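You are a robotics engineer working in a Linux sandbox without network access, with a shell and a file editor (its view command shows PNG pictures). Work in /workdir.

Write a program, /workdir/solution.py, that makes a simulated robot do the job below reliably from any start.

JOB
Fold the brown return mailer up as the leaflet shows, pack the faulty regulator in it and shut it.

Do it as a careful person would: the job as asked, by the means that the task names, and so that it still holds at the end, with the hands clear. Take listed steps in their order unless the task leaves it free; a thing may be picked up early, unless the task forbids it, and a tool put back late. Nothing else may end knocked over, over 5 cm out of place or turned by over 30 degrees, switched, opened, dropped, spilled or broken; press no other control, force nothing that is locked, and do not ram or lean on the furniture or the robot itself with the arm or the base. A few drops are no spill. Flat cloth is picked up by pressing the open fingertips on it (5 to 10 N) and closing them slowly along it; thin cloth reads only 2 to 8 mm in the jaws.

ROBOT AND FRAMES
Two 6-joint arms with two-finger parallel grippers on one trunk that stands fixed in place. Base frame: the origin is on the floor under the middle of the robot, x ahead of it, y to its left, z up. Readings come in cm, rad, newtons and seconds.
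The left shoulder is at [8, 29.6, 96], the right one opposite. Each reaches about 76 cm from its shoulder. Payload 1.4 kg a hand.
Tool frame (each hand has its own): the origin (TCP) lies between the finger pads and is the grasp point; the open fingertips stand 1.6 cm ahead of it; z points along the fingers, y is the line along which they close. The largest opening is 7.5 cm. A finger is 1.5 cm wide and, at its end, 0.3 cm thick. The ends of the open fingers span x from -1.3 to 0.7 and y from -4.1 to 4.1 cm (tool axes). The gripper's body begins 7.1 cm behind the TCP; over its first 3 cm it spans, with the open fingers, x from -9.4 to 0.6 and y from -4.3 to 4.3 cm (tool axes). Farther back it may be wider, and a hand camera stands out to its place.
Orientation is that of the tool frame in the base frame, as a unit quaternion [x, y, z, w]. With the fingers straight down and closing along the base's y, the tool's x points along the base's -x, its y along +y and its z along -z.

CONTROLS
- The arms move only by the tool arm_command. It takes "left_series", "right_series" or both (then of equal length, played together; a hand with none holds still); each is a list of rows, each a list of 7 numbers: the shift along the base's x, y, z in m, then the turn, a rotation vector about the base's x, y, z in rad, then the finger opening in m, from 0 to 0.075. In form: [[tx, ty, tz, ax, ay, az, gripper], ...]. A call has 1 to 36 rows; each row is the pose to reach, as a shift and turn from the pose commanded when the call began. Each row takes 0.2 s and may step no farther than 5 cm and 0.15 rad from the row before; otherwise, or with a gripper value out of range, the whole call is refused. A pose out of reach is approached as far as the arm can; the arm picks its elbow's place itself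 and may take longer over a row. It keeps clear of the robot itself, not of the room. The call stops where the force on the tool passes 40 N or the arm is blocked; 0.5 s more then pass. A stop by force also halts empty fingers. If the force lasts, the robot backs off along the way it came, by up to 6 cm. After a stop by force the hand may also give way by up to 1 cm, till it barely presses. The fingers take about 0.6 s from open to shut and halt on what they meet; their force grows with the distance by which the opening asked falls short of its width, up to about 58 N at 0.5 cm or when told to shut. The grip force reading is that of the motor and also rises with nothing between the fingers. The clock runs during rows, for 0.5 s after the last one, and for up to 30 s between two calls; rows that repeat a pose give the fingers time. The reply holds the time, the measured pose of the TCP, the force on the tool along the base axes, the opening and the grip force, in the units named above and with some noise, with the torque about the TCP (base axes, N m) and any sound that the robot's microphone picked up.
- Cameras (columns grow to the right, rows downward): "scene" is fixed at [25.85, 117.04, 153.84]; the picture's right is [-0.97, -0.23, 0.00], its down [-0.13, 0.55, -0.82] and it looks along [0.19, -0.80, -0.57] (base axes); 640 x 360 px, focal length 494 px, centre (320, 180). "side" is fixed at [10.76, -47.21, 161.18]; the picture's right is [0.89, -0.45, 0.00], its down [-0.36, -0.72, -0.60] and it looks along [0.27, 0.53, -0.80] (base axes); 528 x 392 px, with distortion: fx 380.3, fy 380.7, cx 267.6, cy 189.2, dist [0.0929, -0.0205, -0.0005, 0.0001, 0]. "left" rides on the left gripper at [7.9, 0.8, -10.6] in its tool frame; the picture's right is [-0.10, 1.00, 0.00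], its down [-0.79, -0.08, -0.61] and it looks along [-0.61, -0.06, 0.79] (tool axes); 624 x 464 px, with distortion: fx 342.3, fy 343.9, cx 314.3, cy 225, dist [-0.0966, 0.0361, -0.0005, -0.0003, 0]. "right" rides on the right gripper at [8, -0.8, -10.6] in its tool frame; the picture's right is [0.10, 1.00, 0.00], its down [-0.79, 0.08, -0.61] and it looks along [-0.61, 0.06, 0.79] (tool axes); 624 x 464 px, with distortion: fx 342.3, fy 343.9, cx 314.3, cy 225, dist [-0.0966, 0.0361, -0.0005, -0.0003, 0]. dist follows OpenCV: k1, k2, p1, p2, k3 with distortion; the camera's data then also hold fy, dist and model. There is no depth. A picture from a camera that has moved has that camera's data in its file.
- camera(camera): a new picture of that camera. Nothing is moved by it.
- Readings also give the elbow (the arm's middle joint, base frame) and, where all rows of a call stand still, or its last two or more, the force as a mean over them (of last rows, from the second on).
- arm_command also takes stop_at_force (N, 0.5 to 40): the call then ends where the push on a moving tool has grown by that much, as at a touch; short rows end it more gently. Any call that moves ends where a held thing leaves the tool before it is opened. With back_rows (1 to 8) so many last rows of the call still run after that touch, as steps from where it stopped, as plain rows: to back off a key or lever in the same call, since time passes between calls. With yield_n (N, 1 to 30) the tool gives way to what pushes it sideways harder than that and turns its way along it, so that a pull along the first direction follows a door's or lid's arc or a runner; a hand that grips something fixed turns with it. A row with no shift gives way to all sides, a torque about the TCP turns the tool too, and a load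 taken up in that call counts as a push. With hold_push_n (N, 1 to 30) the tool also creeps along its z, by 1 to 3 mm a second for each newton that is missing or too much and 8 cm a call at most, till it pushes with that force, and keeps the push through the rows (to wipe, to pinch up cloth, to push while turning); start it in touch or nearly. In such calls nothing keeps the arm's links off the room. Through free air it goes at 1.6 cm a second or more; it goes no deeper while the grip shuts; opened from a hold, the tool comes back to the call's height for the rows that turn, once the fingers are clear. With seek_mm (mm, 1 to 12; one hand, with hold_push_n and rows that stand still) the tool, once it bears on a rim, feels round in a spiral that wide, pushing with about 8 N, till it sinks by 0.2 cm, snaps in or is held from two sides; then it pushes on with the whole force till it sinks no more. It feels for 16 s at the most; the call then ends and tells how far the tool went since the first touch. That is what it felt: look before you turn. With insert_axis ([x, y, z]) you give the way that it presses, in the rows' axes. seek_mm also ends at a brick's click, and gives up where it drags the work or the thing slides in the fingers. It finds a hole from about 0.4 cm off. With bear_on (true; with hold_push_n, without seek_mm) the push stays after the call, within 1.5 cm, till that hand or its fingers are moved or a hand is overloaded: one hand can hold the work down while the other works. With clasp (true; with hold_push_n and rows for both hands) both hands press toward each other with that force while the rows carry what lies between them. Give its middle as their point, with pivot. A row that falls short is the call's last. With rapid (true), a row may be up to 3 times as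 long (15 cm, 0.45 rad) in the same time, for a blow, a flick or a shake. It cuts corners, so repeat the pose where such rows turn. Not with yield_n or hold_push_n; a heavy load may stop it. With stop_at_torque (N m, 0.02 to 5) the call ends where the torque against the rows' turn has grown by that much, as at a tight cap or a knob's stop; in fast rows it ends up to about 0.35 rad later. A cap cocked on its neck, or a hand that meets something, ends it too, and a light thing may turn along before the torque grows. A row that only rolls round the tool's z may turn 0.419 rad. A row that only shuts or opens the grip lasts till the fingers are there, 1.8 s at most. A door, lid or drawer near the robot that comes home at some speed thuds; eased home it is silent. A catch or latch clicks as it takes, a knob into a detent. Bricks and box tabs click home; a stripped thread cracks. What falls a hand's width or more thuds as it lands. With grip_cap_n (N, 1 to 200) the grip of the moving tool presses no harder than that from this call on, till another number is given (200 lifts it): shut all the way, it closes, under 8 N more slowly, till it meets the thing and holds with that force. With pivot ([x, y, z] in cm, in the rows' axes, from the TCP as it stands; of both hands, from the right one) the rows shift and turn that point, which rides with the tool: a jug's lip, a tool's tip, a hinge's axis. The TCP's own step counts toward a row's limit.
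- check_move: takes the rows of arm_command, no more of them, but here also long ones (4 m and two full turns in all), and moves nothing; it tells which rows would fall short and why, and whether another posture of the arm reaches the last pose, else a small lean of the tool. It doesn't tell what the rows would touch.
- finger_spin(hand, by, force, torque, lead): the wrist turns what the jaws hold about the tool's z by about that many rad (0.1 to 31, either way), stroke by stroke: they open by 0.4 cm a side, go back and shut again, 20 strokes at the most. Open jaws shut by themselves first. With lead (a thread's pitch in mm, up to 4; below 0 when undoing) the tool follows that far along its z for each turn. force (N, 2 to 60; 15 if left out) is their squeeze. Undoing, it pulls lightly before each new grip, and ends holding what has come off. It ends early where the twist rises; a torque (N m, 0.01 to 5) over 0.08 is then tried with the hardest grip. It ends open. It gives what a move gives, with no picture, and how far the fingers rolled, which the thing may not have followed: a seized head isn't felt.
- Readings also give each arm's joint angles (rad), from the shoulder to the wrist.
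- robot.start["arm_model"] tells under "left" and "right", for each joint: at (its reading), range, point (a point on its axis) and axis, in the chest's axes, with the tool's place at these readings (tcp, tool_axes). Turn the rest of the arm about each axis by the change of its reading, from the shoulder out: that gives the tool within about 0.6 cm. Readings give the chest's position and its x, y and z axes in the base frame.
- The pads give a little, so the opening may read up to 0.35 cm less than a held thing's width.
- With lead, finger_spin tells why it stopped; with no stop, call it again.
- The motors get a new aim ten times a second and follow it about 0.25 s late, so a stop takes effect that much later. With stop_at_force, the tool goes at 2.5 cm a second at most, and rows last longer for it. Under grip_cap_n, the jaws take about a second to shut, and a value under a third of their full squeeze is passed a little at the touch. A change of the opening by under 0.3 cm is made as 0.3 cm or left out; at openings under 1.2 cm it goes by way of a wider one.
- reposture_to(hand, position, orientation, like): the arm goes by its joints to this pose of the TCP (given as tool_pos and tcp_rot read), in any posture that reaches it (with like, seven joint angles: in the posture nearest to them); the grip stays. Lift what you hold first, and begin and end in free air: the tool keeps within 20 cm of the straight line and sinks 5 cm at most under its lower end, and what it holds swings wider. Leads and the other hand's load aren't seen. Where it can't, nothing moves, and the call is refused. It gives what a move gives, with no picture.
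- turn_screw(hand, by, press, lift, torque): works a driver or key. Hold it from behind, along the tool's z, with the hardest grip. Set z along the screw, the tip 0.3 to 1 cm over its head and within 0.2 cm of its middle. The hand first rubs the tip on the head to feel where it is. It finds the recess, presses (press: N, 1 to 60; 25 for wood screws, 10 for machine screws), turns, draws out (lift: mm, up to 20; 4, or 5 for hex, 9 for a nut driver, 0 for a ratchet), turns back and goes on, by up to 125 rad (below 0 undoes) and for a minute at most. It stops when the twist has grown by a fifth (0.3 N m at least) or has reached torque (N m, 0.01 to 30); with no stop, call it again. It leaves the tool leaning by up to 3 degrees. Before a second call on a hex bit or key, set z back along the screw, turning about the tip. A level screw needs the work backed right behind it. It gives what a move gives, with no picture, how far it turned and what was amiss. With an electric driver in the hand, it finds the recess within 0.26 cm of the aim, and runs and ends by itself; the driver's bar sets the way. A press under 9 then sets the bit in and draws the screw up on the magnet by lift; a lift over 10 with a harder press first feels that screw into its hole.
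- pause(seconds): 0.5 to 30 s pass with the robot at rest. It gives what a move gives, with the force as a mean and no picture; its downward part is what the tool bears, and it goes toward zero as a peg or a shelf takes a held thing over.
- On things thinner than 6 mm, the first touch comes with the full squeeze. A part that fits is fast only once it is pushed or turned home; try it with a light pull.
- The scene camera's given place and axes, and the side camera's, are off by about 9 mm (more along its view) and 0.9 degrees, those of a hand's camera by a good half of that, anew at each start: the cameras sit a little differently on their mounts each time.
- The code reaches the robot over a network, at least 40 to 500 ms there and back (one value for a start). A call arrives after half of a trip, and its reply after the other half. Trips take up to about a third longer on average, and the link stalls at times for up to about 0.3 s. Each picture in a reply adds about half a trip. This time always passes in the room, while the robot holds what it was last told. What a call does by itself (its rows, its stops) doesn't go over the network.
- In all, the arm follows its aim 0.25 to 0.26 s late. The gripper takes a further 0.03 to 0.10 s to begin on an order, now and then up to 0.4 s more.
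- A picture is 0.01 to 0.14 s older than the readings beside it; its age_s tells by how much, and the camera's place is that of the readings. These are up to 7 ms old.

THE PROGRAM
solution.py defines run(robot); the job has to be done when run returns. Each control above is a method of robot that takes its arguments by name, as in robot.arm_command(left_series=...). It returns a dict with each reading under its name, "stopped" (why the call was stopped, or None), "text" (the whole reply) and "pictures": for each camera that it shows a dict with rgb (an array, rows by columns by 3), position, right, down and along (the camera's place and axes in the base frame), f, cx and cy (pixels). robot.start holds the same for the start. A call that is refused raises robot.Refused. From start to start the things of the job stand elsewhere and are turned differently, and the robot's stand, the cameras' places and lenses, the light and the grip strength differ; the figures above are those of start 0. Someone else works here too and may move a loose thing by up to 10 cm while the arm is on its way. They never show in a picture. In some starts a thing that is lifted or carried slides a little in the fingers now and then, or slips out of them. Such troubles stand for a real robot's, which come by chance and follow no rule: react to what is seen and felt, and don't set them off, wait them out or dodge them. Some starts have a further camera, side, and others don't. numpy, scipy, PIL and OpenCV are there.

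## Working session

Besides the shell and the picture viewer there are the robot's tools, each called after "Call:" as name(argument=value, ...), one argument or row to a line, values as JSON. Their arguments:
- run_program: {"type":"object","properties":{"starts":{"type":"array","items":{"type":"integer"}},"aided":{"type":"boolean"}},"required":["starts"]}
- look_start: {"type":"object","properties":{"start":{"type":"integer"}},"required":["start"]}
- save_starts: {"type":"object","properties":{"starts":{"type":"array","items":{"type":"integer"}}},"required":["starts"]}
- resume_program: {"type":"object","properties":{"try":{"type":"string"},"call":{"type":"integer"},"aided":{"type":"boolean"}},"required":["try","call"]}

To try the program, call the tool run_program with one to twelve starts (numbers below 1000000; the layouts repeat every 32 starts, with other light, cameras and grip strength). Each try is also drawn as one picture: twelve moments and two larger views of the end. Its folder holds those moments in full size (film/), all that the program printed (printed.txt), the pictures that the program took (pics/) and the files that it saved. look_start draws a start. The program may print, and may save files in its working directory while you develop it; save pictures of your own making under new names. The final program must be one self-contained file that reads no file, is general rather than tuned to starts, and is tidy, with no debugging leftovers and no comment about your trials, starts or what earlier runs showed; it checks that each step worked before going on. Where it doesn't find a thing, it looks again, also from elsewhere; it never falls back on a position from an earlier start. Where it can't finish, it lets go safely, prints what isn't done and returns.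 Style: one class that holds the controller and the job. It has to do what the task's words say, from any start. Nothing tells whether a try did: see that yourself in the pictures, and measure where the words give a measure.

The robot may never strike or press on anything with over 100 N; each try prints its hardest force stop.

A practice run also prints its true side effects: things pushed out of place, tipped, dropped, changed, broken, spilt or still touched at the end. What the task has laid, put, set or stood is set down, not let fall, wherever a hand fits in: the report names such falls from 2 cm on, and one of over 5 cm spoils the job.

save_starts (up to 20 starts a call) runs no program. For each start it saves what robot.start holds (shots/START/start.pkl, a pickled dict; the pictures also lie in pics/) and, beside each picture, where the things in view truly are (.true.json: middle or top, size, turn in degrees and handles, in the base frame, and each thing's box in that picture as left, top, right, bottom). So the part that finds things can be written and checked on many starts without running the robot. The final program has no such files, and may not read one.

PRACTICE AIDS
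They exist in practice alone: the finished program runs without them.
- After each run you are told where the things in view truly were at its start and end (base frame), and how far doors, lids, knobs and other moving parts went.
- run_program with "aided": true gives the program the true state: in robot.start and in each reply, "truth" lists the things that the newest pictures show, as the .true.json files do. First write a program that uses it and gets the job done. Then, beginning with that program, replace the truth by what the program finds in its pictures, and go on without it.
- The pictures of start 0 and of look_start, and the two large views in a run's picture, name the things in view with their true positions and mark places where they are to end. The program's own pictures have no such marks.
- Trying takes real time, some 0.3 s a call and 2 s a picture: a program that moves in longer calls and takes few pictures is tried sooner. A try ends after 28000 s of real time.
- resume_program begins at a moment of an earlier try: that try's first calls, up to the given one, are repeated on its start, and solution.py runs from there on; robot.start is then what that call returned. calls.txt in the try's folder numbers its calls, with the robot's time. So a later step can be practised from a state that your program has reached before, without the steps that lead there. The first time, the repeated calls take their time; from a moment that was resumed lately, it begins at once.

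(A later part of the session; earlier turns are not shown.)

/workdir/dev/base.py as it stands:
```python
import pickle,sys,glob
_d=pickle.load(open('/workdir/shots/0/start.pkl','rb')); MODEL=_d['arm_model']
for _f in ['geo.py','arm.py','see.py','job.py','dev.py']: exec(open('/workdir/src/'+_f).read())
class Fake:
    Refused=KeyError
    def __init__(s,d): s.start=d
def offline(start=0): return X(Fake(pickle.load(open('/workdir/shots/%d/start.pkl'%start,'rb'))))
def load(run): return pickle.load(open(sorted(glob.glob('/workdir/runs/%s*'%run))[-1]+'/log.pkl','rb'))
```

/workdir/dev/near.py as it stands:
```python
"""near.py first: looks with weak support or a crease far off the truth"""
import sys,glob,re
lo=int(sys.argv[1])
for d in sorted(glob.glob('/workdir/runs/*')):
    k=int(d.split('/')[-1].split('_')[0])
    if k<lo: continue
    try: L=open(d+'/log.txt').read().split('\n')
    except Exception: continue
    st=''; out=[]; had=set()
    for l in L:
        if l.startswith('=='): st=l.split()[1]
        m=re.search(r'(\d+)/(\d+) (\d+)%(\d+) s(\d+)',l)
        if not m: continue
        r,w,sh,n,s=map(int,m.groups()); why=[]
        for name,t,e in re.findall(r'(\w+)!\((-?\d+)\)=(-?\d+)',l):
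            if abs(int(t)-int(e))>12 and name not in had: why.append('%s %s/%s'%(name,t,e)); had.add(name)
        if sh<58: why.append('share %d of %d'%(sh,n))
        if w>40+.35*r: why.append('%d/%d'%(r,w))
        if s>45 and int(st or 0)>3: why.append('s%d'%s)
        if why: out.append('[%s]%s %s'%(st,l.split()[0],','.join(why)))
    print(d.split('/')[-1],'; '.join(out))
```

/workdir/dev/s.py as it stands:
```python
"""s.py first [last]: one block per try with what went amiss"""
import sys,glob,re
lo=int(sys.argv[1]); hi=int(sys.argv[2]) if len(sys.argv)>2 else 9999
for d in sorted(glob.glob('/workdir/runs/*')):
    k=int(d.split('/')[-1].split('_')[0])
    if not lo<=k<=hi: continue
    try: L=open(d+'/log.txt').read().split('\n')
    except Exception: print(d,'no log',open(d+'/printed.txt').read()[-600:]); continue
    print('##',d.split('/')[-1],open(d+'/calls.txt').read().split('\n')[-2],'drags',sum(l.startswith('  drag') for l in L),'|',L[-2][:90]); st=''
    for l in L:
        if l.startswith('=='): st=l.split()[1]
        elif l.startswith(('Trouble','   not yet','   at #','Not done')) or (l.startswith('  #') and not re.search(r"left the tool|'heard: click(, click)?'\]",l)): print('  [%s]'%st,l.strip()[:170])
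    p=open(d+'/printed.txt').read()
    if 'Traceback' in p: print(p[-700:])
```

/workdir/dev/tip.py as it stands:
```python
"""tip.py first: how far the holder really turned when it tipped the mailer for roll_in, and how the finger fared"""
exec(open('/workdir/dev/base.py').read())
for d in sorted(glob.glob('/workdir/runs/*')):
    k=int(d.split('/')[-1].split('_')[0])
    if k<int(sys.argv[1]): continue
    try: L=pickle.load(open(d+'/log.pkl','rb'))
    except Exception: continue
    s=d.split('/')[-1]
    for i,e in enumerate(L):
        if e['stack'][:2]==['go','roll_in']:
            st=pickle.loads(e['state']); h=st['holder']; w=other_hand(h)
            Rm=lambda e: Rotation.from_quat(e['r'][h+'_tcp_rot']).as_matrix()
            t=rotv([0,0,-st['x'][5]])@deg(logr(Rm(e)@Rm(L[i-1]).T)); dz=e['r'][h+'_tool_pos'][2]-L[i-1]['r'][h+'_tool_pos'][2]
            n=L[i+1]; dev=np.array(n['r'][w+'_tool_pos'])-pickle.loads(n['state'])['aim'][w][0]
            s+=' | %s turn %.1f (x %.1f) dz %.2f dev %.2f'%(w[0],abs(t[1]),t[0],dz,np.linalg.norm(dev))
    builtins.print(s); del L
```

Call:
run_program(
  starts=[108,109,110,111,112,134],
  aided=true,
)

```text
start 108: the program ran to its end; ended at 1100 s after 408 calls; force stops 0; side effects: none; picture: runs/108_start108/film.png
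truly, at the start (base frame, cm): brown return mailer middle [49.6, 24.8, 74.1], turned -58.0 degrees; faulty regulator middle [53.1, -13.1, 76.0], turned 22.0 degrees; brown return mailer inside top [49.9, 25.0, 74.3], turned -58.0 degrees; brown return mailer left front ear middle [36.6, 30.3, 74.1], turned to -0.0 degrees (shut 90.0, open 0.0); brown return mailer front wall middle [42.5, 20.5, 74.1], turned to 0.0 degrees (shut 90.0, open 0.0); brown return mailer left outer wall middle [43.3, 35.0, 74.1], turned to -0.0 degrees (shut 90.0, open 0.0); brown return mailer left wall top middle [41.7, 37.6, 74.1], turned to 0.0 degrees (shut 90.0, open 0.0); brown return mailer left inner wall middle [40.2, 40.1, 74.1], turned to 0.0 degrees (shut 90.0, open 0.0); brown return mailer right front ear middle [48.6, 10.8, 74.1], turned to -0.0 degrees (shut 90.0, open 0.0); brown return mailer left back ear middle [50.5, 38.9, 74.1], turned to 0.0 degrees (shut 90.0, open 0.0); brown return mailer back wall middle [56.6, 29.2, 74.1], turned to -0.0 degrees (shut 90.0, open 0.0); brown return mailer right outer wall middle [55.9, 14.6, 74.1], turned to -0.0 degrees (shut 90.0, open 0.0); brown return mailer right wall top middle [57.4, 12.1, 74.1], turned to 0.0 degrees (shut 90.0, open 0.0); regulator tray middle [52.7, -13.2, 74.7], turned 22.0 degrees; brown return mailer left lid wing middle [58.3, 42.1, 74.1], turned to 0.0 degrees (shut 90.0, open 0.0); brown return mailer right back ear middle [62.5, 19.4, 74.1], turned to 0.0 degrees (shut 90.0, open 0.0)
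truly, at the end (base frame, cm): brown return mailer middle [41.6, 11.0, 74.1], turned -88.0 degrees; faulty regulator middle [41.9, 10.8, 75.9], turned 93.0 degrees; brown return mailer inside top [42.0, 11.0, 74.3], turned -88.0 degrees; brown return mailer left wall top middle [41.3, 20.0, 79.4], turned to 92.8 degrees (shut 90.0, open 0.0); brown return mailer left front ear middle [38.1, 19.9, 76.7], turned to 89.5 degrees (shut 90.0, open 0.0); brown return mailer left outer wall middle [41.3, 20.3, 76.8], turned to 89.5 degrees (shut 90.0, open 0.0); brown return mailer left inner wall middle [41.3, 19.6, 76.8], turned to 86.4 degrees (shut 90.0, open 0.0); brown return mailer left lid wing middle [41.4, 19.0, 77.3], turned to 93.5 degrees (shut 90.0, open 0.0); brown return mailer left back ear middle [44.5, 20.1, 76.6], turned to 89.5 degrees (shut 90.0, open 0.0); brown return mailer front wall middle [35.9, 10.8, 76.8], turned to 89.2 degrees (shut 90.0, open 0.0); brown return mailer lid middle [41.6, 11.0, 79.2], turned to 91.1 degrees (shut 90.0, open 0.0); brown return mailer tuck flap middle [36.2, 10.8, 76.7], turned to 88.4 degrees (shut 90.0, open 0.0); regulator tray middle [52.7, -13.2, 74.7], turned 22.0 degrees; brown return mailer back wall middle [47.2, 11.1, 76.8], turned to 91.2 degrees (shut 90.0, open 0.0)
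truly, parts that move: brown return mailer left front ear turns from 90 (shut) to 0 (open) degrees: -0 at the start, -0 to 165.2 on the way, 89.5 at the end; brown return mailer front wall turns from 90 (shut) to 0 (open) degrees: 0 at the start, 0 to 92.8 on the way, 89.2 at the end; brown return mailer left outer wall turns from 90 (shut) to 0 (open) degrees: -0 at the start, -0.1 to 90.4 on the way, 89.5 at the end; brown return mailer left wall top turns from 90 (shut) to 0 (open) degrees: 0 at the start, 0 to 98.7 on the way, 92.8 at the end; brown return mailer left inner wall turns from 90 (shut) to 0 (open) degrees: 0 at the start, 0 to 108.9 on the way, 86.4 at the end; brown return mailer right front ear turns from 90 (shut) to 0 (open) degrees: -0 at the start, -0 to 157.8 on the way, 89.5 at the end; brown return mailer left back ear turns from 90 (shut) to 0 (open) degrees: 0 at the start, -47.2 to 148.8 on the way, 89.5 at the end; brown return mailer back wall turns from 90 (shut) to 0 (open) degrees: -0 at the start, -0.1 to 151.4 on the way, 91.2 at the end
20 408 The regulator is packed and the mailer is shut.

start 109: the program ran to its end; ended at 1103 s after 373 calls; force stops 0; side effects: none; picture: runs/108_start109/film.png
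truly, at the start (base frame, cm): brown return mailer middle [38.5, 23.9, 74.1], turned -32.0 degrees; faulty regulator middle [43.9, -10.5, 76.0], turned 131.0 degrees; brown return mailer inside top [38.7, 24.2, 74.3], turned -32.0 degrees; brown return mailer left outer wall middle [28.4, 30.3, 74.1], turned to -0.0 degrees (shut 90.0, open 0.0); brown return mailer left front ear middle [24.5, 23.1, 74.1], turned to -0.0 degrees (shut 90.0, open 0.0); brown return mailer left wall top middle [25.8, 31.8, 74.1], turned to 0.0 degrees (shut 90.0, open 0.0); brown return mailer left inner wall middle [23.3, 33.4, 74.1], turned to 0.0 degrees (shut 90.0, open 0.0); brown return mailer front wall middle [34.1, 16.9, 74.1], turned to 0.0 degrees (shut 90.0, open 0.0); brown return mailer left back ear middle [33.2, 36.9, 74.1], turned to 0.0 degrees (shut 90.0, open 0.0); brown return mailer back wall middle [42.9, 30.9, 74.1], turned to -0.0 degrees (shut 90.0, open 0.0); brown return mailer left lid wing middle [38.8, 43.3, 74.1], turned to 0.0 degrees (shut 90.0, open 0.0); brown return mailer right front ear middle [43.9, 10.9, 74.1], turned to -0.0 degrees (shut 90.0, open 0.0); brown return mailer right outer wall middle [48.7, 17.5, 74.1], turned to -0.0 degrees (shut 90.0, open 0.0); brown return mailer lid middle [47.3, 37.8, 74.1], turned to -0.0 degrees (shut 90.0, open 0.0); brown return mailer right back ear middle [52.6, 24.7, 74.1], turned to 0.0 degrees (shut 90.0, open 0.0); brown return mailer right wall top middle [51.2, 15.9, 74.1], turned to 0.0 degrees (shut 90.0, open 0.0)
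truly, at the end (base frame, cm): brown return mailer middle [40.5, 11.6, 74.1], turned -87.0 degrees; faulty regulator middle [41.2, 12.4, 75.9], turned 95.0 degrees; brown return mailer inside top [40.9, 11.6, 74.3], turned -87.0 degrees; brown return mailer left wall top middle [40.1, 20.6, 79.4], turned to 92.3 degrees (shut 90.0, open 0.0); brown return mailer left front ear middle [36.9, 20.5, 76.7], turned to 89.5 degrees (shut 90.0, open 0.0); brown return mailer left outer wall middle [40.1, 21.0, 76.8], turned to 89.5 degrees (shut 90.0, open 0.0); brown return mailer left inner wall middle [40.1, 20.2, 76.8], turned to 86.9 degrees (shut 90.0, open 0.0); brown return mailer left lid wing middle [40.1, 19.8, 77.3], turned to 90.3 degrees (shut 90.0, open 0.0); brown return mailer left back ear middle [43.2, 20.8, 76.6], turned to 89.5 degrees (shut 90.0, open 0.0); regulator tray middle [44.1, -10.8, 74.7], turned 131.0 degrees; brown return mailer lid middle [40.6, 11.6, 79.2], turned to 91.0 degrees (shut 90.0, open 0.0); brown return mailer front wall middle [34.9, 11.3, 76.8], turned to 89.0 degrees (shut 90.0, open 0.0); brown return mailer tuck flap middle [35.2, 11.4, 76.7], turned to 88.5 degrees (shut 90.0, open 0.0); brown return mailer back wall middle [46.1, 11.9, 76.8], turned to 91.4 degrees (shut 90.0, open 0.0)
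truly, parts that move: brown return mailer left outer wall turns from 90 (shut) to 0 (open) degrees: -0 at the start, -0 to 90.5 on the way, 89.5 at the end; brown return mailer left front ear turns from 90 (shut) to 0 (open) degrees: -0 at the start, -0 to 167.1 on the way, 89.5 at the end; brown return mailer left wall top turns from 90 (shut) to 0 (open) degrees: 0 at the start, 0 to 98.3 on the way, 92.3 at the end; brown return mailer left inner wall turns from 90 (shut) to 0 (open) degrees: 0 at the start, 0 to 109.6 on the way, 86.9 at the end; brown return mailer front wall turns from 90 (shut) to 0 (open) degrees: 0 at the start, 0 to 94.5 on the way, 89 at the end; brown return mailer left back ear turns from 90 (shut) to 0 (open) degrees: 0 at the start, -51.4 to 149.4 on the way, 89.5 at the end; brown return mailer back wall turns from 90 (shut) to 0 (open) degrees: -0 at the start, -0 to 152.5 on the way, 91.4 at the end; brown return mailer left lid wing turns from 90 (shut) to 0 (open) degrees: 0 at the start, 0 to 151.6 on the way, 90.3 at the end
20 373 The regulator is packed and the mailer is shut.

start 110: the program ran to its end; ended at 1099 s after 422 calls; force stops 0; side effects: none; picture: runs/108_start110/film.png
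truly, at the start (base frame, cm): brown return mailer middle [37.8, 19.0, 74.1], turned -108.0 degrees; faulty regulator middle [43.5, -23.0, 76.0], turned 97.0 degrees; brown return mailer inside top [38.1, 18.8, 74.3], turned -108.0 degrees; brown return mailer left front ear middle [33.5, 32.4, 74.1], turned to -0.0 degrees (shut 90.0, open 0.0); brown return mailer left outer wall middle [41.4, 30.4, 74.1], turned to -0.0 degrees (shut 90.0, open 0.0); brown return mailer left wall top middle [42.3, 33.2, 74.1], turned to 0.0 degrees (shut 90.0, open 0.0); brown return mailer left inner wall middle [43.2, 36.0, 74.1], turned to 0.0 degrees (shut 90.0, open 0.0); brown return mailer front wall middle [29.9, 21.5, 74.1], turned to 0.0 degrees (shut 90.0, open 0.0); brown return mailer left back ear middle [49.0, 27.4, 74.1], turned to 0.0 degrees (shut 90.0, open 0.0); brown return mailer right inner wall middle [32.3, 1.9, 74.1], turned to 0.0 degrees (shut 90.0, open 0.0); brown return mailer back wall middle [45.7, 16.4, 74.1], turned to -0.0 degrees (shut 90.0, open 0.0); brown return mailer right wall top middle [33.2, 4.7, 74.1], turned to 0.0 degrees (shut 90.0, open 0.0); brown return mailer right outer wall middle [34.1, 7.5, 74.1], turned to -0.0 degrees (shut 90.0, open 0.0); brown return mailer right front ear middle [26.5, 10.5, 74.1], turned to -0.0 degrees (shut 90.0, open 0.0); brown return mailer left lid wing middle [56.6, 23.6, 74.1], turned to 0.0 degrees (shut 90.0, open 0.0); brown return mailer right back ear middle [42.1, 5.6, 74.1], turned to 0.0 degrees (shut 90.0, open 0.0)
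truly, at the end (base frame, cm): brown return mailer middle [39.5, 12.2, 74.1], turned -88.0 degrees; faulty regulator middle [40.2, 12.4, 75.9], turned 94.0 degrees; brown return mailer inside top [39.9, 12.2, 74.3], turned -88.0 degrees; regulator tray middle [43.5, -23.4, 74.7], turned 97.0 degrees; brown return mailer left wall top middle [39.2, 21.2, 79.4], turned to 91.3 degrees (shut 90.0, open 0.0); brown return mailer left front ear middle [35.9, 21.0, 76.7], turned to 89.5 degrees (shut 90.0, open 0.0); brown return mailer left outer wall middle [39.1, 21.5, 76.8], turned to 89.5 degrees (shut 90.0, open 0.0); brown return mailer left inner wall middle [39.2, 20.8, 76.8], turned to 88.0 degrees (shut 90.0, open 0.0); brown return mailer left lid wing middle [39.2, 20.3, 77.3], turned to 92.7 degrees (shut 90.0, open 0.0); brown return mailer left back ear middle [42.3, 21.3, 76.6], turned to 89.5 degrees (shut 90.0, open 0.0); brown return mailer lid middle [39.6, 12.2, 79.2], turned to 91.0 degrees (shut 90.0, open 0.0); brown return mailer front wall middle [33.9, 11.9, 76.8], turned to 89.0 degrees (shut 90.0, open 0.0); brown return mailer tuck flap middle [34.2, 11.9, 76.7], turned to 88.6 degrees (shut 90.0, open 0.0); brown return mailer back wall middle [45.1, 12.4, 76.8], turned to 91.4 degrees (shut 90.0, open 0.0)
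truly, parts that move: brown return mailer left front ear turns from 90 (shut) to 0 (open) degrees: -0 at the start, -0 to 163.3 on the way, 89.5 at the end; brown return mailer left outer wall turns from 90 (shut) to 0 (open) degrees: -0 at the start, -0 to 90.5 on the way, 89.5 at the end; brown return mailer left wall top turns from 90 (shut) to 0 (open) degrees: 0 at the start, 0 to 98.4 on the way, 91.3 at the end; brown return mailer left inner wall turns from 90 (shut) to 0 (open) degrees: 0 at the start, 0 to 110.6 on the way, 88 at the end; brown return mailer front wall turns from 90 (shut) to 0 (open) degrees: 0 at the start, 0 to 96.6 on the way, 89 at the end; brown return mailer left back ear turns from 90 (shut) to 0 (open) degrees: 0 at the start, -45.6 to 146.5 on the way, 89.5 at the end; brown return mailer right inner wall turns from 90 (shut) to 0 (open) degrees: 0 at the start, 0 to 102.5 on the way, 86.8 at the end; brown return mailer back wall turns from 90 (shut) to 0 (open) degrees: -0 at the start, -0 to 150.9 on the way, 91.4 at the end
20 422 The regulator is packed and the mailer is shut.

start 111: the program ran to its end; ended at 1676 s after 688 calls; force stops 0; side effects: none; picture: runs/108_start111/film.png
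truly, at the start (base frame, cm): brown return mailer middle [49.6, 32.7, 74.1], turned 50.0 degrees; faulty regulator middle [50.5, -6.0, 76.0], turned 151.0 degrees; brown return mailer inside top [49.3, 32.9, 74.3], turned 50.0 degrees; brown return mailer left lid wing middle [30.4, 35.6, 74.1], turned to 0.0 degrees (shut 90.0, open 0.0); brown return mailer left back ear middle [35.9, 29.2, 74.1], turned to 0.0 degrees (shut 90.0, open 0.0); brown return mailer lid middle [37.0, 43.3, 74.1], turned to -0.0 degrees (shut 90.0, open 0.0); brown return mailer back wall middle [43.2, 38.1, 74.1], turned to -0.0 degrees (shut 90.0, open 0.0); brown return mailer tuck flap middle [31.1, 48.3, 74.1], turned to -0.0 degrees (shut 90.0, open 0.0); brown return mailer left outer wall middle [41.8, 23.5, 74.1], turned to -0.0 degrees (shut 90.0, open 0.0); brown return mailer left wall top middle [39.9, 21.2, 74.1], turned to 0.0 degrees (shut 90.0, open 0.0); brown return mailer left inner wall middle [38.0, 19.0, 74.1], turned to 0.0 degrees (shut 90.0, open 0.0); brown return mailer right lid wing middle [43.4, 51.1, 74.1], turned to 0.0 degrees (shut 90.0, open 0.0); brown return mailer right back ear middle [50.7, 46.7, 74.1], turned to 0.0 degrees (shut 90.0, open 0.0); brown return mailer left front ear middle [48.4, 18.7, 74.1], turned to -0.0 degrees (shut 90.0, open 0.0); brown return mailer front wall middle [55.9, 27.4, 74.1], turned to 0.0 degrees (shut 90.0, open 0.0); brown return mailer right outer wall middle [57.3, 41.9, 74.1], turned to -0.0 degrees (shut 90.0, open 0.0)
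truly, at the end (base frame, cm): brown return mailer middle [39.8, 16.1, 74.1], turned -88.0 degrees; faulty regulator middle [40.0, 15.3, 75.9], turned -108.0 degrees; brown return mailer inside top [40.2, 16.1, 74.3], turned -88.0 degrees; brown return mailer left wall top middle [39.4, 25.1, 79.4], turned to 91.2 degrees (shut 90.0, open 0.0); brown return mailer left front ear middle [36.2, 25.0, 76.7], turned to 89.5 degrees (shut 90.0, open 0.0); brown return mailer left outer wall middle [39.4, 25.5, 76.8], turned to 89.5 degrees (shut 90.0, open 0.0); brown return mailer left inner wall middle [39.4, 24.7, 76.8], turned to 88.0 degrees (shut 90.0, open 0.0); brown return mailer left lid wing middle [39.4, 24.3, 77.3], turned to 89.8 degrees (shut 90.0, open 0.0); brown return mailer left back ear middle [42.5, 25.2, 76.6], turned to 89.5 degrees (shut 90.0, open 0.0); brown return mailer lid middle [39.8, 16.1, 79.2], turned to 91.1 degrees (shut 90.0, open 0.0); brown return mailer front wall middle [34.1, 15.9, 76.8], turned to 89.2 degrees (shut 90.0, open 0.0); brown return mailer tuck flap middle [34.4, 15.9, 76.7], turned to 88.4 degrees (shut 90.0, open 0.0); brown return mailer back wall middle [45.3, 16.3, 76.8], turned to 91.3 degrees (shut 90.0, open 0.0)
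truly, parts that move: brown return mailer left lid wing turns from 90 (shut) to 0 (open) degrees: 0 at the start, 0 to 153.6 on the way, 89.8 at the end; brown return mailer left back ear turns from 90 (shut) to 0 (open) degrees: 0 at the start, -43.1 to 148.8 on the way, 89.5 at the end; brown return mailer lid turns from 90 (shut) to 0 (open) degrees: -0 at the start, -8.4 to 91.2 on the way, 91.1 at the end; brown return mailer back wall turns from 90 (shut) to 0 (open) degrees: -0 at the start, -0.1 to 150.3 on the way, 91.3 at the end; brown return mailer tuck flap turns from 90 (shut) to 0 (open) degrees: -0 at the start, -0 to 135.6 on the way, 88.4 at the end; brown return mailer left outer wall turns from 90 (shut) to 0 (open) degrees: -0 at the start, -0.1 to 90.5 on the way, 89.5 at the end; brown return mailer left wall top turns from 90 (shut) to 0 (open) degrees: 0 at the start, -0.2 to 99 on the way, 91.2 at the end; brown return mailer left inner wall turns from 90 (shut) to 0 (open) degrees: 0 at the start, 0 to 110.6 on the way, 88 at the end
20 688 The regulator is packed and the mailer is shut.

start 112: the program ran to its end; ended at 1246 s after 446 calls; force stops 0; side effects: none; picture: runs/108_start112/film.png
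truly, at the start (base frame, cm): brown return mailer middle [53.6, 27.3, 74.1], turned 164.0 degrees; faulty regulator middle [50.9, -16.2, 76.0], turned 31.0 degrees; brown return mailer inside top [53.5, 26.9, 74.3], turned 164.0 degrees; brown return mailer right inner wall middle [36.3, 32.2, 74.1], turned to 0.0 degrees (shut 90.0, open 0.0); brown return mailer right wall top middle [39.1, 31.4, 74.1], turned to 0.0 degrees (shut 90.0, open 0.0); brown return mailer right outer wall middle [42.0, 30.6, 74.1], turned to -0.0 degrees (shut 90.0, open 0.0); brown return mailer right back ear middle [40.3, 22.5, 74.1], turned to 0.0 degrees (shut 90.0, open 0.0); brown return mailer right front ear middle [44.7, 38.3, 74.1], turned to -0.0 degrees (shut 90.0, open 0.0); brown return mailer right lid wing middle [39.4, 14.1, 74.1], turned to 0.0 degrees (shut 90.0, open 0.0); brown return mailer back wall middle [51.3, 19.3, 74.1], turned to -0.0 degrees (shut 90.0, open 0.0); brown return mailer front wall middle [55.8, 35.3, 74.1], turned to 0.0 degrees (shut 90.0, open 0.0); brown return mailer lid middle [49.1, 11.5, 74.1], turned to -0.0 degrees (shut 90.0, open 0.0); regulator tray middle [50.5, -16.4, 74.7], turned 31.0 degrees; brown return mailer tuck flap middle [47.0, 4.0, 74.1], turned to -0.0 degrees (shut 90.0, open 0.0); brown return mailer left outer wall middle [65.1, 24.1, 74.1], turned to -0.0 degrees (shut 90.0, open 0.0); brown return mailer left back ear middle [62.4, 16.4, 74.1], turned to 0.0 degrees (shut 90.0, open 0.0)
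truly, at the end (base frame, cm): brown return mailer middle [39.4, 12.8, 74.1], turned -88.0 degrees; faulty regulator middle [39.8, 13.2, 75.9], turned 94.0 degrees; brown return mailer inside top [39.8, 12.8, 74.3], turned -88.0 degrees; brown return mailer left wall top middle [39.2, 21.8, 79.5], turned to 88.0 degrees (shut 90.0, open 0.0); brown return mailer left front ear middle [36.0, 21.7, 76.7], turned to 89.5 degrees (shut 90.0, open 0.0); brown return mailer left outer wall middle [39.2, 22.1, 76.8], turned to 89.5 degrees (shut 90.0, open 0.0); brown return mailer left inner wall middle [39.2, 21.4, 76.9], turned to 91.3 degrees (shut 90.0, open 0.0); brown return mailer left lid wing middle [39.2, 21.0, 77.3], turned to 88.8 degrees (shut 90.0, open 0.0); brown return mailer left back ear middle [42.3, 21.9, 76.6], turned to 89.5 degrees (shut 90.0, open 0.0); regulator tray middle [50.5, -16.4, 74.7], turned 31.0 degrees; brown return mailer lid middle [39.4, 12.8, 79.2], turned to 91.0 degrees (shut 90.0, open 0.0); brown return mailer front wall middle [33.7, 12.6, 76.8], turned to 89.1 degrees (shut 90.0, open 0.0); brown return mailer tuck flap middle [34.0, 12.7, 76.7], turned to 88.5 degrees (shut 90.0, open 0.0); brown return mailer back wall middle [45.0, 12.9, 76.8], turned to 91.4 degrees (shut 90.0, open 0.0)
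truly, parts that move: brown return mailer right inner wall turns from 90 (shut) to 0 (open) degrees: 0 at the start, 0 to 110.8 on the way, 86.9 at the end; brown return mailer right wall top turns from 90 (shut) to 0 (open) degrees: 0 at the start, -0.2 to 98.3 on the way, 92.4 at the end; brown return mailer right outer wall turns from 90 (shut) to 0 (open) degrees: -0 at the start, -0.1 to 90.3 on the way, 89.5 at the end; brown return mailer right back ear turns from 90 (shut) to 0 (open) degrees: 0 at the start, -54.8 to 146.9 on the way, 89.5 at the end; brown return mailer right front ear turns from 90 (shut) to 0 (open) degrees: -0 at the start, -0 to 150.7 on the way, 89.5 at the end; brown return mailer right lid wing turns from 90 (shut) to 0 (open) degrees: 0 at the start, 0 to 153.1 on the way, 91.1 at the end; brown return mailer back wall turns from 90 (shut) to 0 (open) degrees: -0 at the start, -0.1 to 153.5 on the way, 91.4 at the end; brown return mailer front wall turns from 90 (shut) to 0 (open) degrees: 0 at the start, 0 to 92.9 on the way, 89.1 at the end
20 446 The regulator is packed and the mailer is shut.

start 134: the program ran to its end; ended at 1115 s after 393 calls; force stops 0; side effects: none; picture: runs/108_start134/film.png
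truly, at the start (base frame, cm): brown return mailer middle [41.0, 11.3, 74.1], turned -53.0 degrees; faulty regulator middle [44.3, -23.3, 76.0], turned 34.0 degrees; brown return mailer inside top [41.4, 11.6, 74.3], turned -53.0 degrees; brown return mailer left outer wall middle [33.7, 20.8, 74.1], turned to -0.0 degrees (shut 90.0, open 0.0); brown return mailer left wall top middle [31.9, 23.2, 74.1], turned to 0.0 degrees (shut 90.0, open 0.0); brown return mailer left front ear middle [27.6, 15.4, 74.1], turned to -0.0 degrees (shut 90.0, open 0.0); brown return mailer left back ear middle [40.6, 25.4, 74.1], turned to 0.0 degrees (shut 90.0, open 0.0); brown return mailer left inner wall middle [30.1, 25.5, 74.1], turned to 0.0 degrees (shut 90.0, open 0.0); brown return mailer front wall middle [34.5, 6.3, 74.1], turned to 0.0 degrees (shut 90.0, open 0.0); brown return mailer back wall middle [47.6, 16.4, 74.1], turned to -0.0 degrees (shut 90.0, open 0.0); brown return mailer left lid wing middle [48.0, 29.4, 74.1], turned to 0.0 degrees (shut 90.0, open 0.0); brown return mailer lid middle [54.1, 21.3, 74.1], turned to -0.0 degrees (shut 90.0, open 0.0); brown return mailer right outer wall middle [48.3, 1.8, 74.1], turned to -0.0 degrees (shut 90.0, open 0.0); brown return mailer right front ear middle [41.5, -2.8, 74.1], turned to -0.0 degrees (shut 90.0, open 0.0); brown return mailer right back ear middle [54.5, 7.2, 74.1], turned to 0.0 degrees (shut 90.0, open 0.0); brown return mailer right wall top middle [50.2, -0.6, 74.1], turned to 0.0 degrees (shut 90.0, open 0.0)
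truly, at the end (base frame, cm): brown return mailer middle [40.5, 9.9, 74.1], turned -93.0 degrees; faulty regulator middle [40.9, 10.3, 75.9], turned 88.0 degrees; brown return mailer inside top [40.9, 9.9, 74.3], turned -93.0 degrees; regulator tray middle [43.9, -23.5, 74.7], turned 34.0 degrees; brown return mailer left wall top middle [41.0, 18.9, 79.4], turned to 92.9 degrees (shut 90.0, open 0.0); brown return mailer left front ear middle [37.8, 19.1, 76.7], turned to 89.5 degrees (shut 90.0, open 0.0); brown return mailer left outer wall middle [41.0, 19.3, 76.8], turned to 89.5 degrees (shut 90.0, open 0.0); brown return mailer left inner wall middle [41.0, 18.5, 76.8], turned to 86.3 degrees (shut 90.0, open 0.0); brown return mailer left lid wing middle [41.0, 18.0, 77.3], turned to 92.7 degrees (shut 90.0, open 0.0); brown return mailer left back ear middle [44.1, 18.7, 76.6], turned to 89.5 degrees (shut 90.0, open 0.0); brown return mailer front wall middle [34.8, 10.2, 76.8], turned to 89.1 degrees (shut 90.0, open 0.0); brown return mailer tuck flap middle [35.1, 10.2, 76.7], turned to 88.4 degrees (shut 90.0, open 0.0); brown return mailer lid middle [40.5, 9.9, 79.2], turned to 91.1 degrees (shut 90.0, open 0.0); brown return mailer back wall middle [46.1, 9.6, 76.8], turned to 91.3 degrees (shut 90.0, open 0.0)
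truly, parts that move: brown return mailer left outer wall turns from 90 (shut) to 0 (open) degrees: -0 at the start, -0 to 90.5 on the way, 89.5 at the end; brown return mailer left wall top turns from 90 (shut) to 0 (open) degrees: 0 at the start, 0 to 99 on the way, 92.9 at the end; brown return mailer left front ear turns from 90 (shut) to 0 (open) degrees: -0 at the start, -0 to 162 on the way, 89.5 at the end; brown return mailer left back ear turns from 90 (shut) to 0 (open) degrees: 0 at the start, -51.8 to 152.1 on the way, 89.5 at the end; brown return mailer left inner wall turns from 90 (shut) to 0 (open) degrees: 0 at the start, 0 to 103 on the way, 86.3 at the end; brown return mailer front wall turns from 90 (shut) to 0 (open) degrees: 0 at the start, 0 to 91.5 on the way, 89.1 at the end; brown return mailer back wall turns from 90 (shut) to 0 (open) degrees: -0 at the start, -0.1 to 152.6 on the way, 91.3 at the end; brown return mailer left lid wing turns from 90 (shut) to 0 (open) degrees: 0 at the start, 0 to 155.5 on the way, 92.7 at the end
20 393 The regulator is packed and the mailer is shut.
```

```bash
cd /workdir && python3 dev/s.py 108; python3 dev/near.py 108; grep -H tipped runs/108*/log.txt; python3 dev/tip.py 108
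```

```text
## 108_start108 408 1099.9 s arm_command drags 4 | The regulator is packed and the mailer is shut.
## 108_start109 373 1102.7 s arm_command drags 1 | The regulator is packed and the mailer is shut.
## 108_start110 422 1099.1 s arm_command drags 5 | The regulator is packed and the mailer is shut.
## 108_start111 688 1675.5 s arm_command drags 26 | The regulator is packed and the mailer is shut.
  [2] Trouble while laying the blank out: the blank does not follow
  [2] at #222 lay_out
  [4] not yet folding the crease "tuck" [7]
## 108_start112 446 1246.2 s arm_command drags 7 | The regulator is packed and the mailer is shut.
  [19] not yet folding the crease "wingL" [82]
## 108_start134 393 1114.5 s arm_command drags 3 | The regulator is packed and the mailer is shut.
108_start108 
108_start109 
108_start110 
108_start111 
108_start112 [7]#202 s57
108_start134 
runs/108_start108/log.txt:   tipped 6.0 {'innerR': 77.1}
runs/108_start108/log.txt:   tipped 8.0 {'innerL': 77.8, 'innerR': 76.9}
runs/108_start109/log.txt:   tipped 6.0 {'innerR': 77.3}
runs/108_start109/log.txt:   tipped 8.0 {'innerL': 78.0, 'innerR': 76.9}
runs/108_start110/log.txt:   tipped 6.0 {'innerR': 77.2}
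runs/108_start110/log.txt:   tipped 7.0 {'innerL': 77.6, 'innerR': 76.9}
runs/108_start111/log.txt:   tipped 6.0 {'innerR': 77.3}
runs/108_start111/log.txt:   tipped 7.0 {'innerL': 77.4, 'innerR': 76.9}
runs/108_start112/log.txt:   tipped 7.0 {'innerR': 77.7}
runs/108_start112/log.txt:   tipped 8.0 {'innerL': 78.1, 'innerR': 76.9}
runs/108_start134/log.txt:   tipped 6.0 {'innerR': 77.1}
runs/108_start134/log.txt:   tipped 8.0 {'innerL': 77.9, 'innerR': 76.9}
108_start108 | r turn 6.6 (x -0.7) dz 0.67 dev 0.14 | l turn 8.8 (x 0.3) dz 0.83 dev 0.19
108_start109 | r turn 6.8 (x -0.7) dz 0.81 dev 0.15 | l turn 8.6 (x 0.6) dz 0.79 dev 0.13
108_start110 | r turn 7.5 (x -0.4) dz 0.68 dev 0.12 | l turn 8.6 (x 0.4) dz 0.70 dev 0.06
108_start111 | r turn 6.8 (x -0.4) dz 0.85 dev 0.22 | l turn 9.0 (x 0.6) dz 0.55 dev 0.14
108_start112 | r turn 8.1 (x 0.0) dz 0.74 dev 0.22 | l turn 8.5 (x -0.2) dz 0.77 dev 0.16
108_start134 | r turn 6.2 (x -1.0) dz 0.73 dev 0.14 | l turn 9.1 (x 0.0) dz 0.53 dev 0.06
```

```bash
cd /workdir; cp -r src dev/src_c14; ls; wc -l src/*.py
```

```text
dev
pics
runs
shots
solution.py
src
start0
   265 src/arm.py
    76 src/dev.py
   221 src/geo.py
   860 src/job.py
   385 src/see.py
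  1807 total
```

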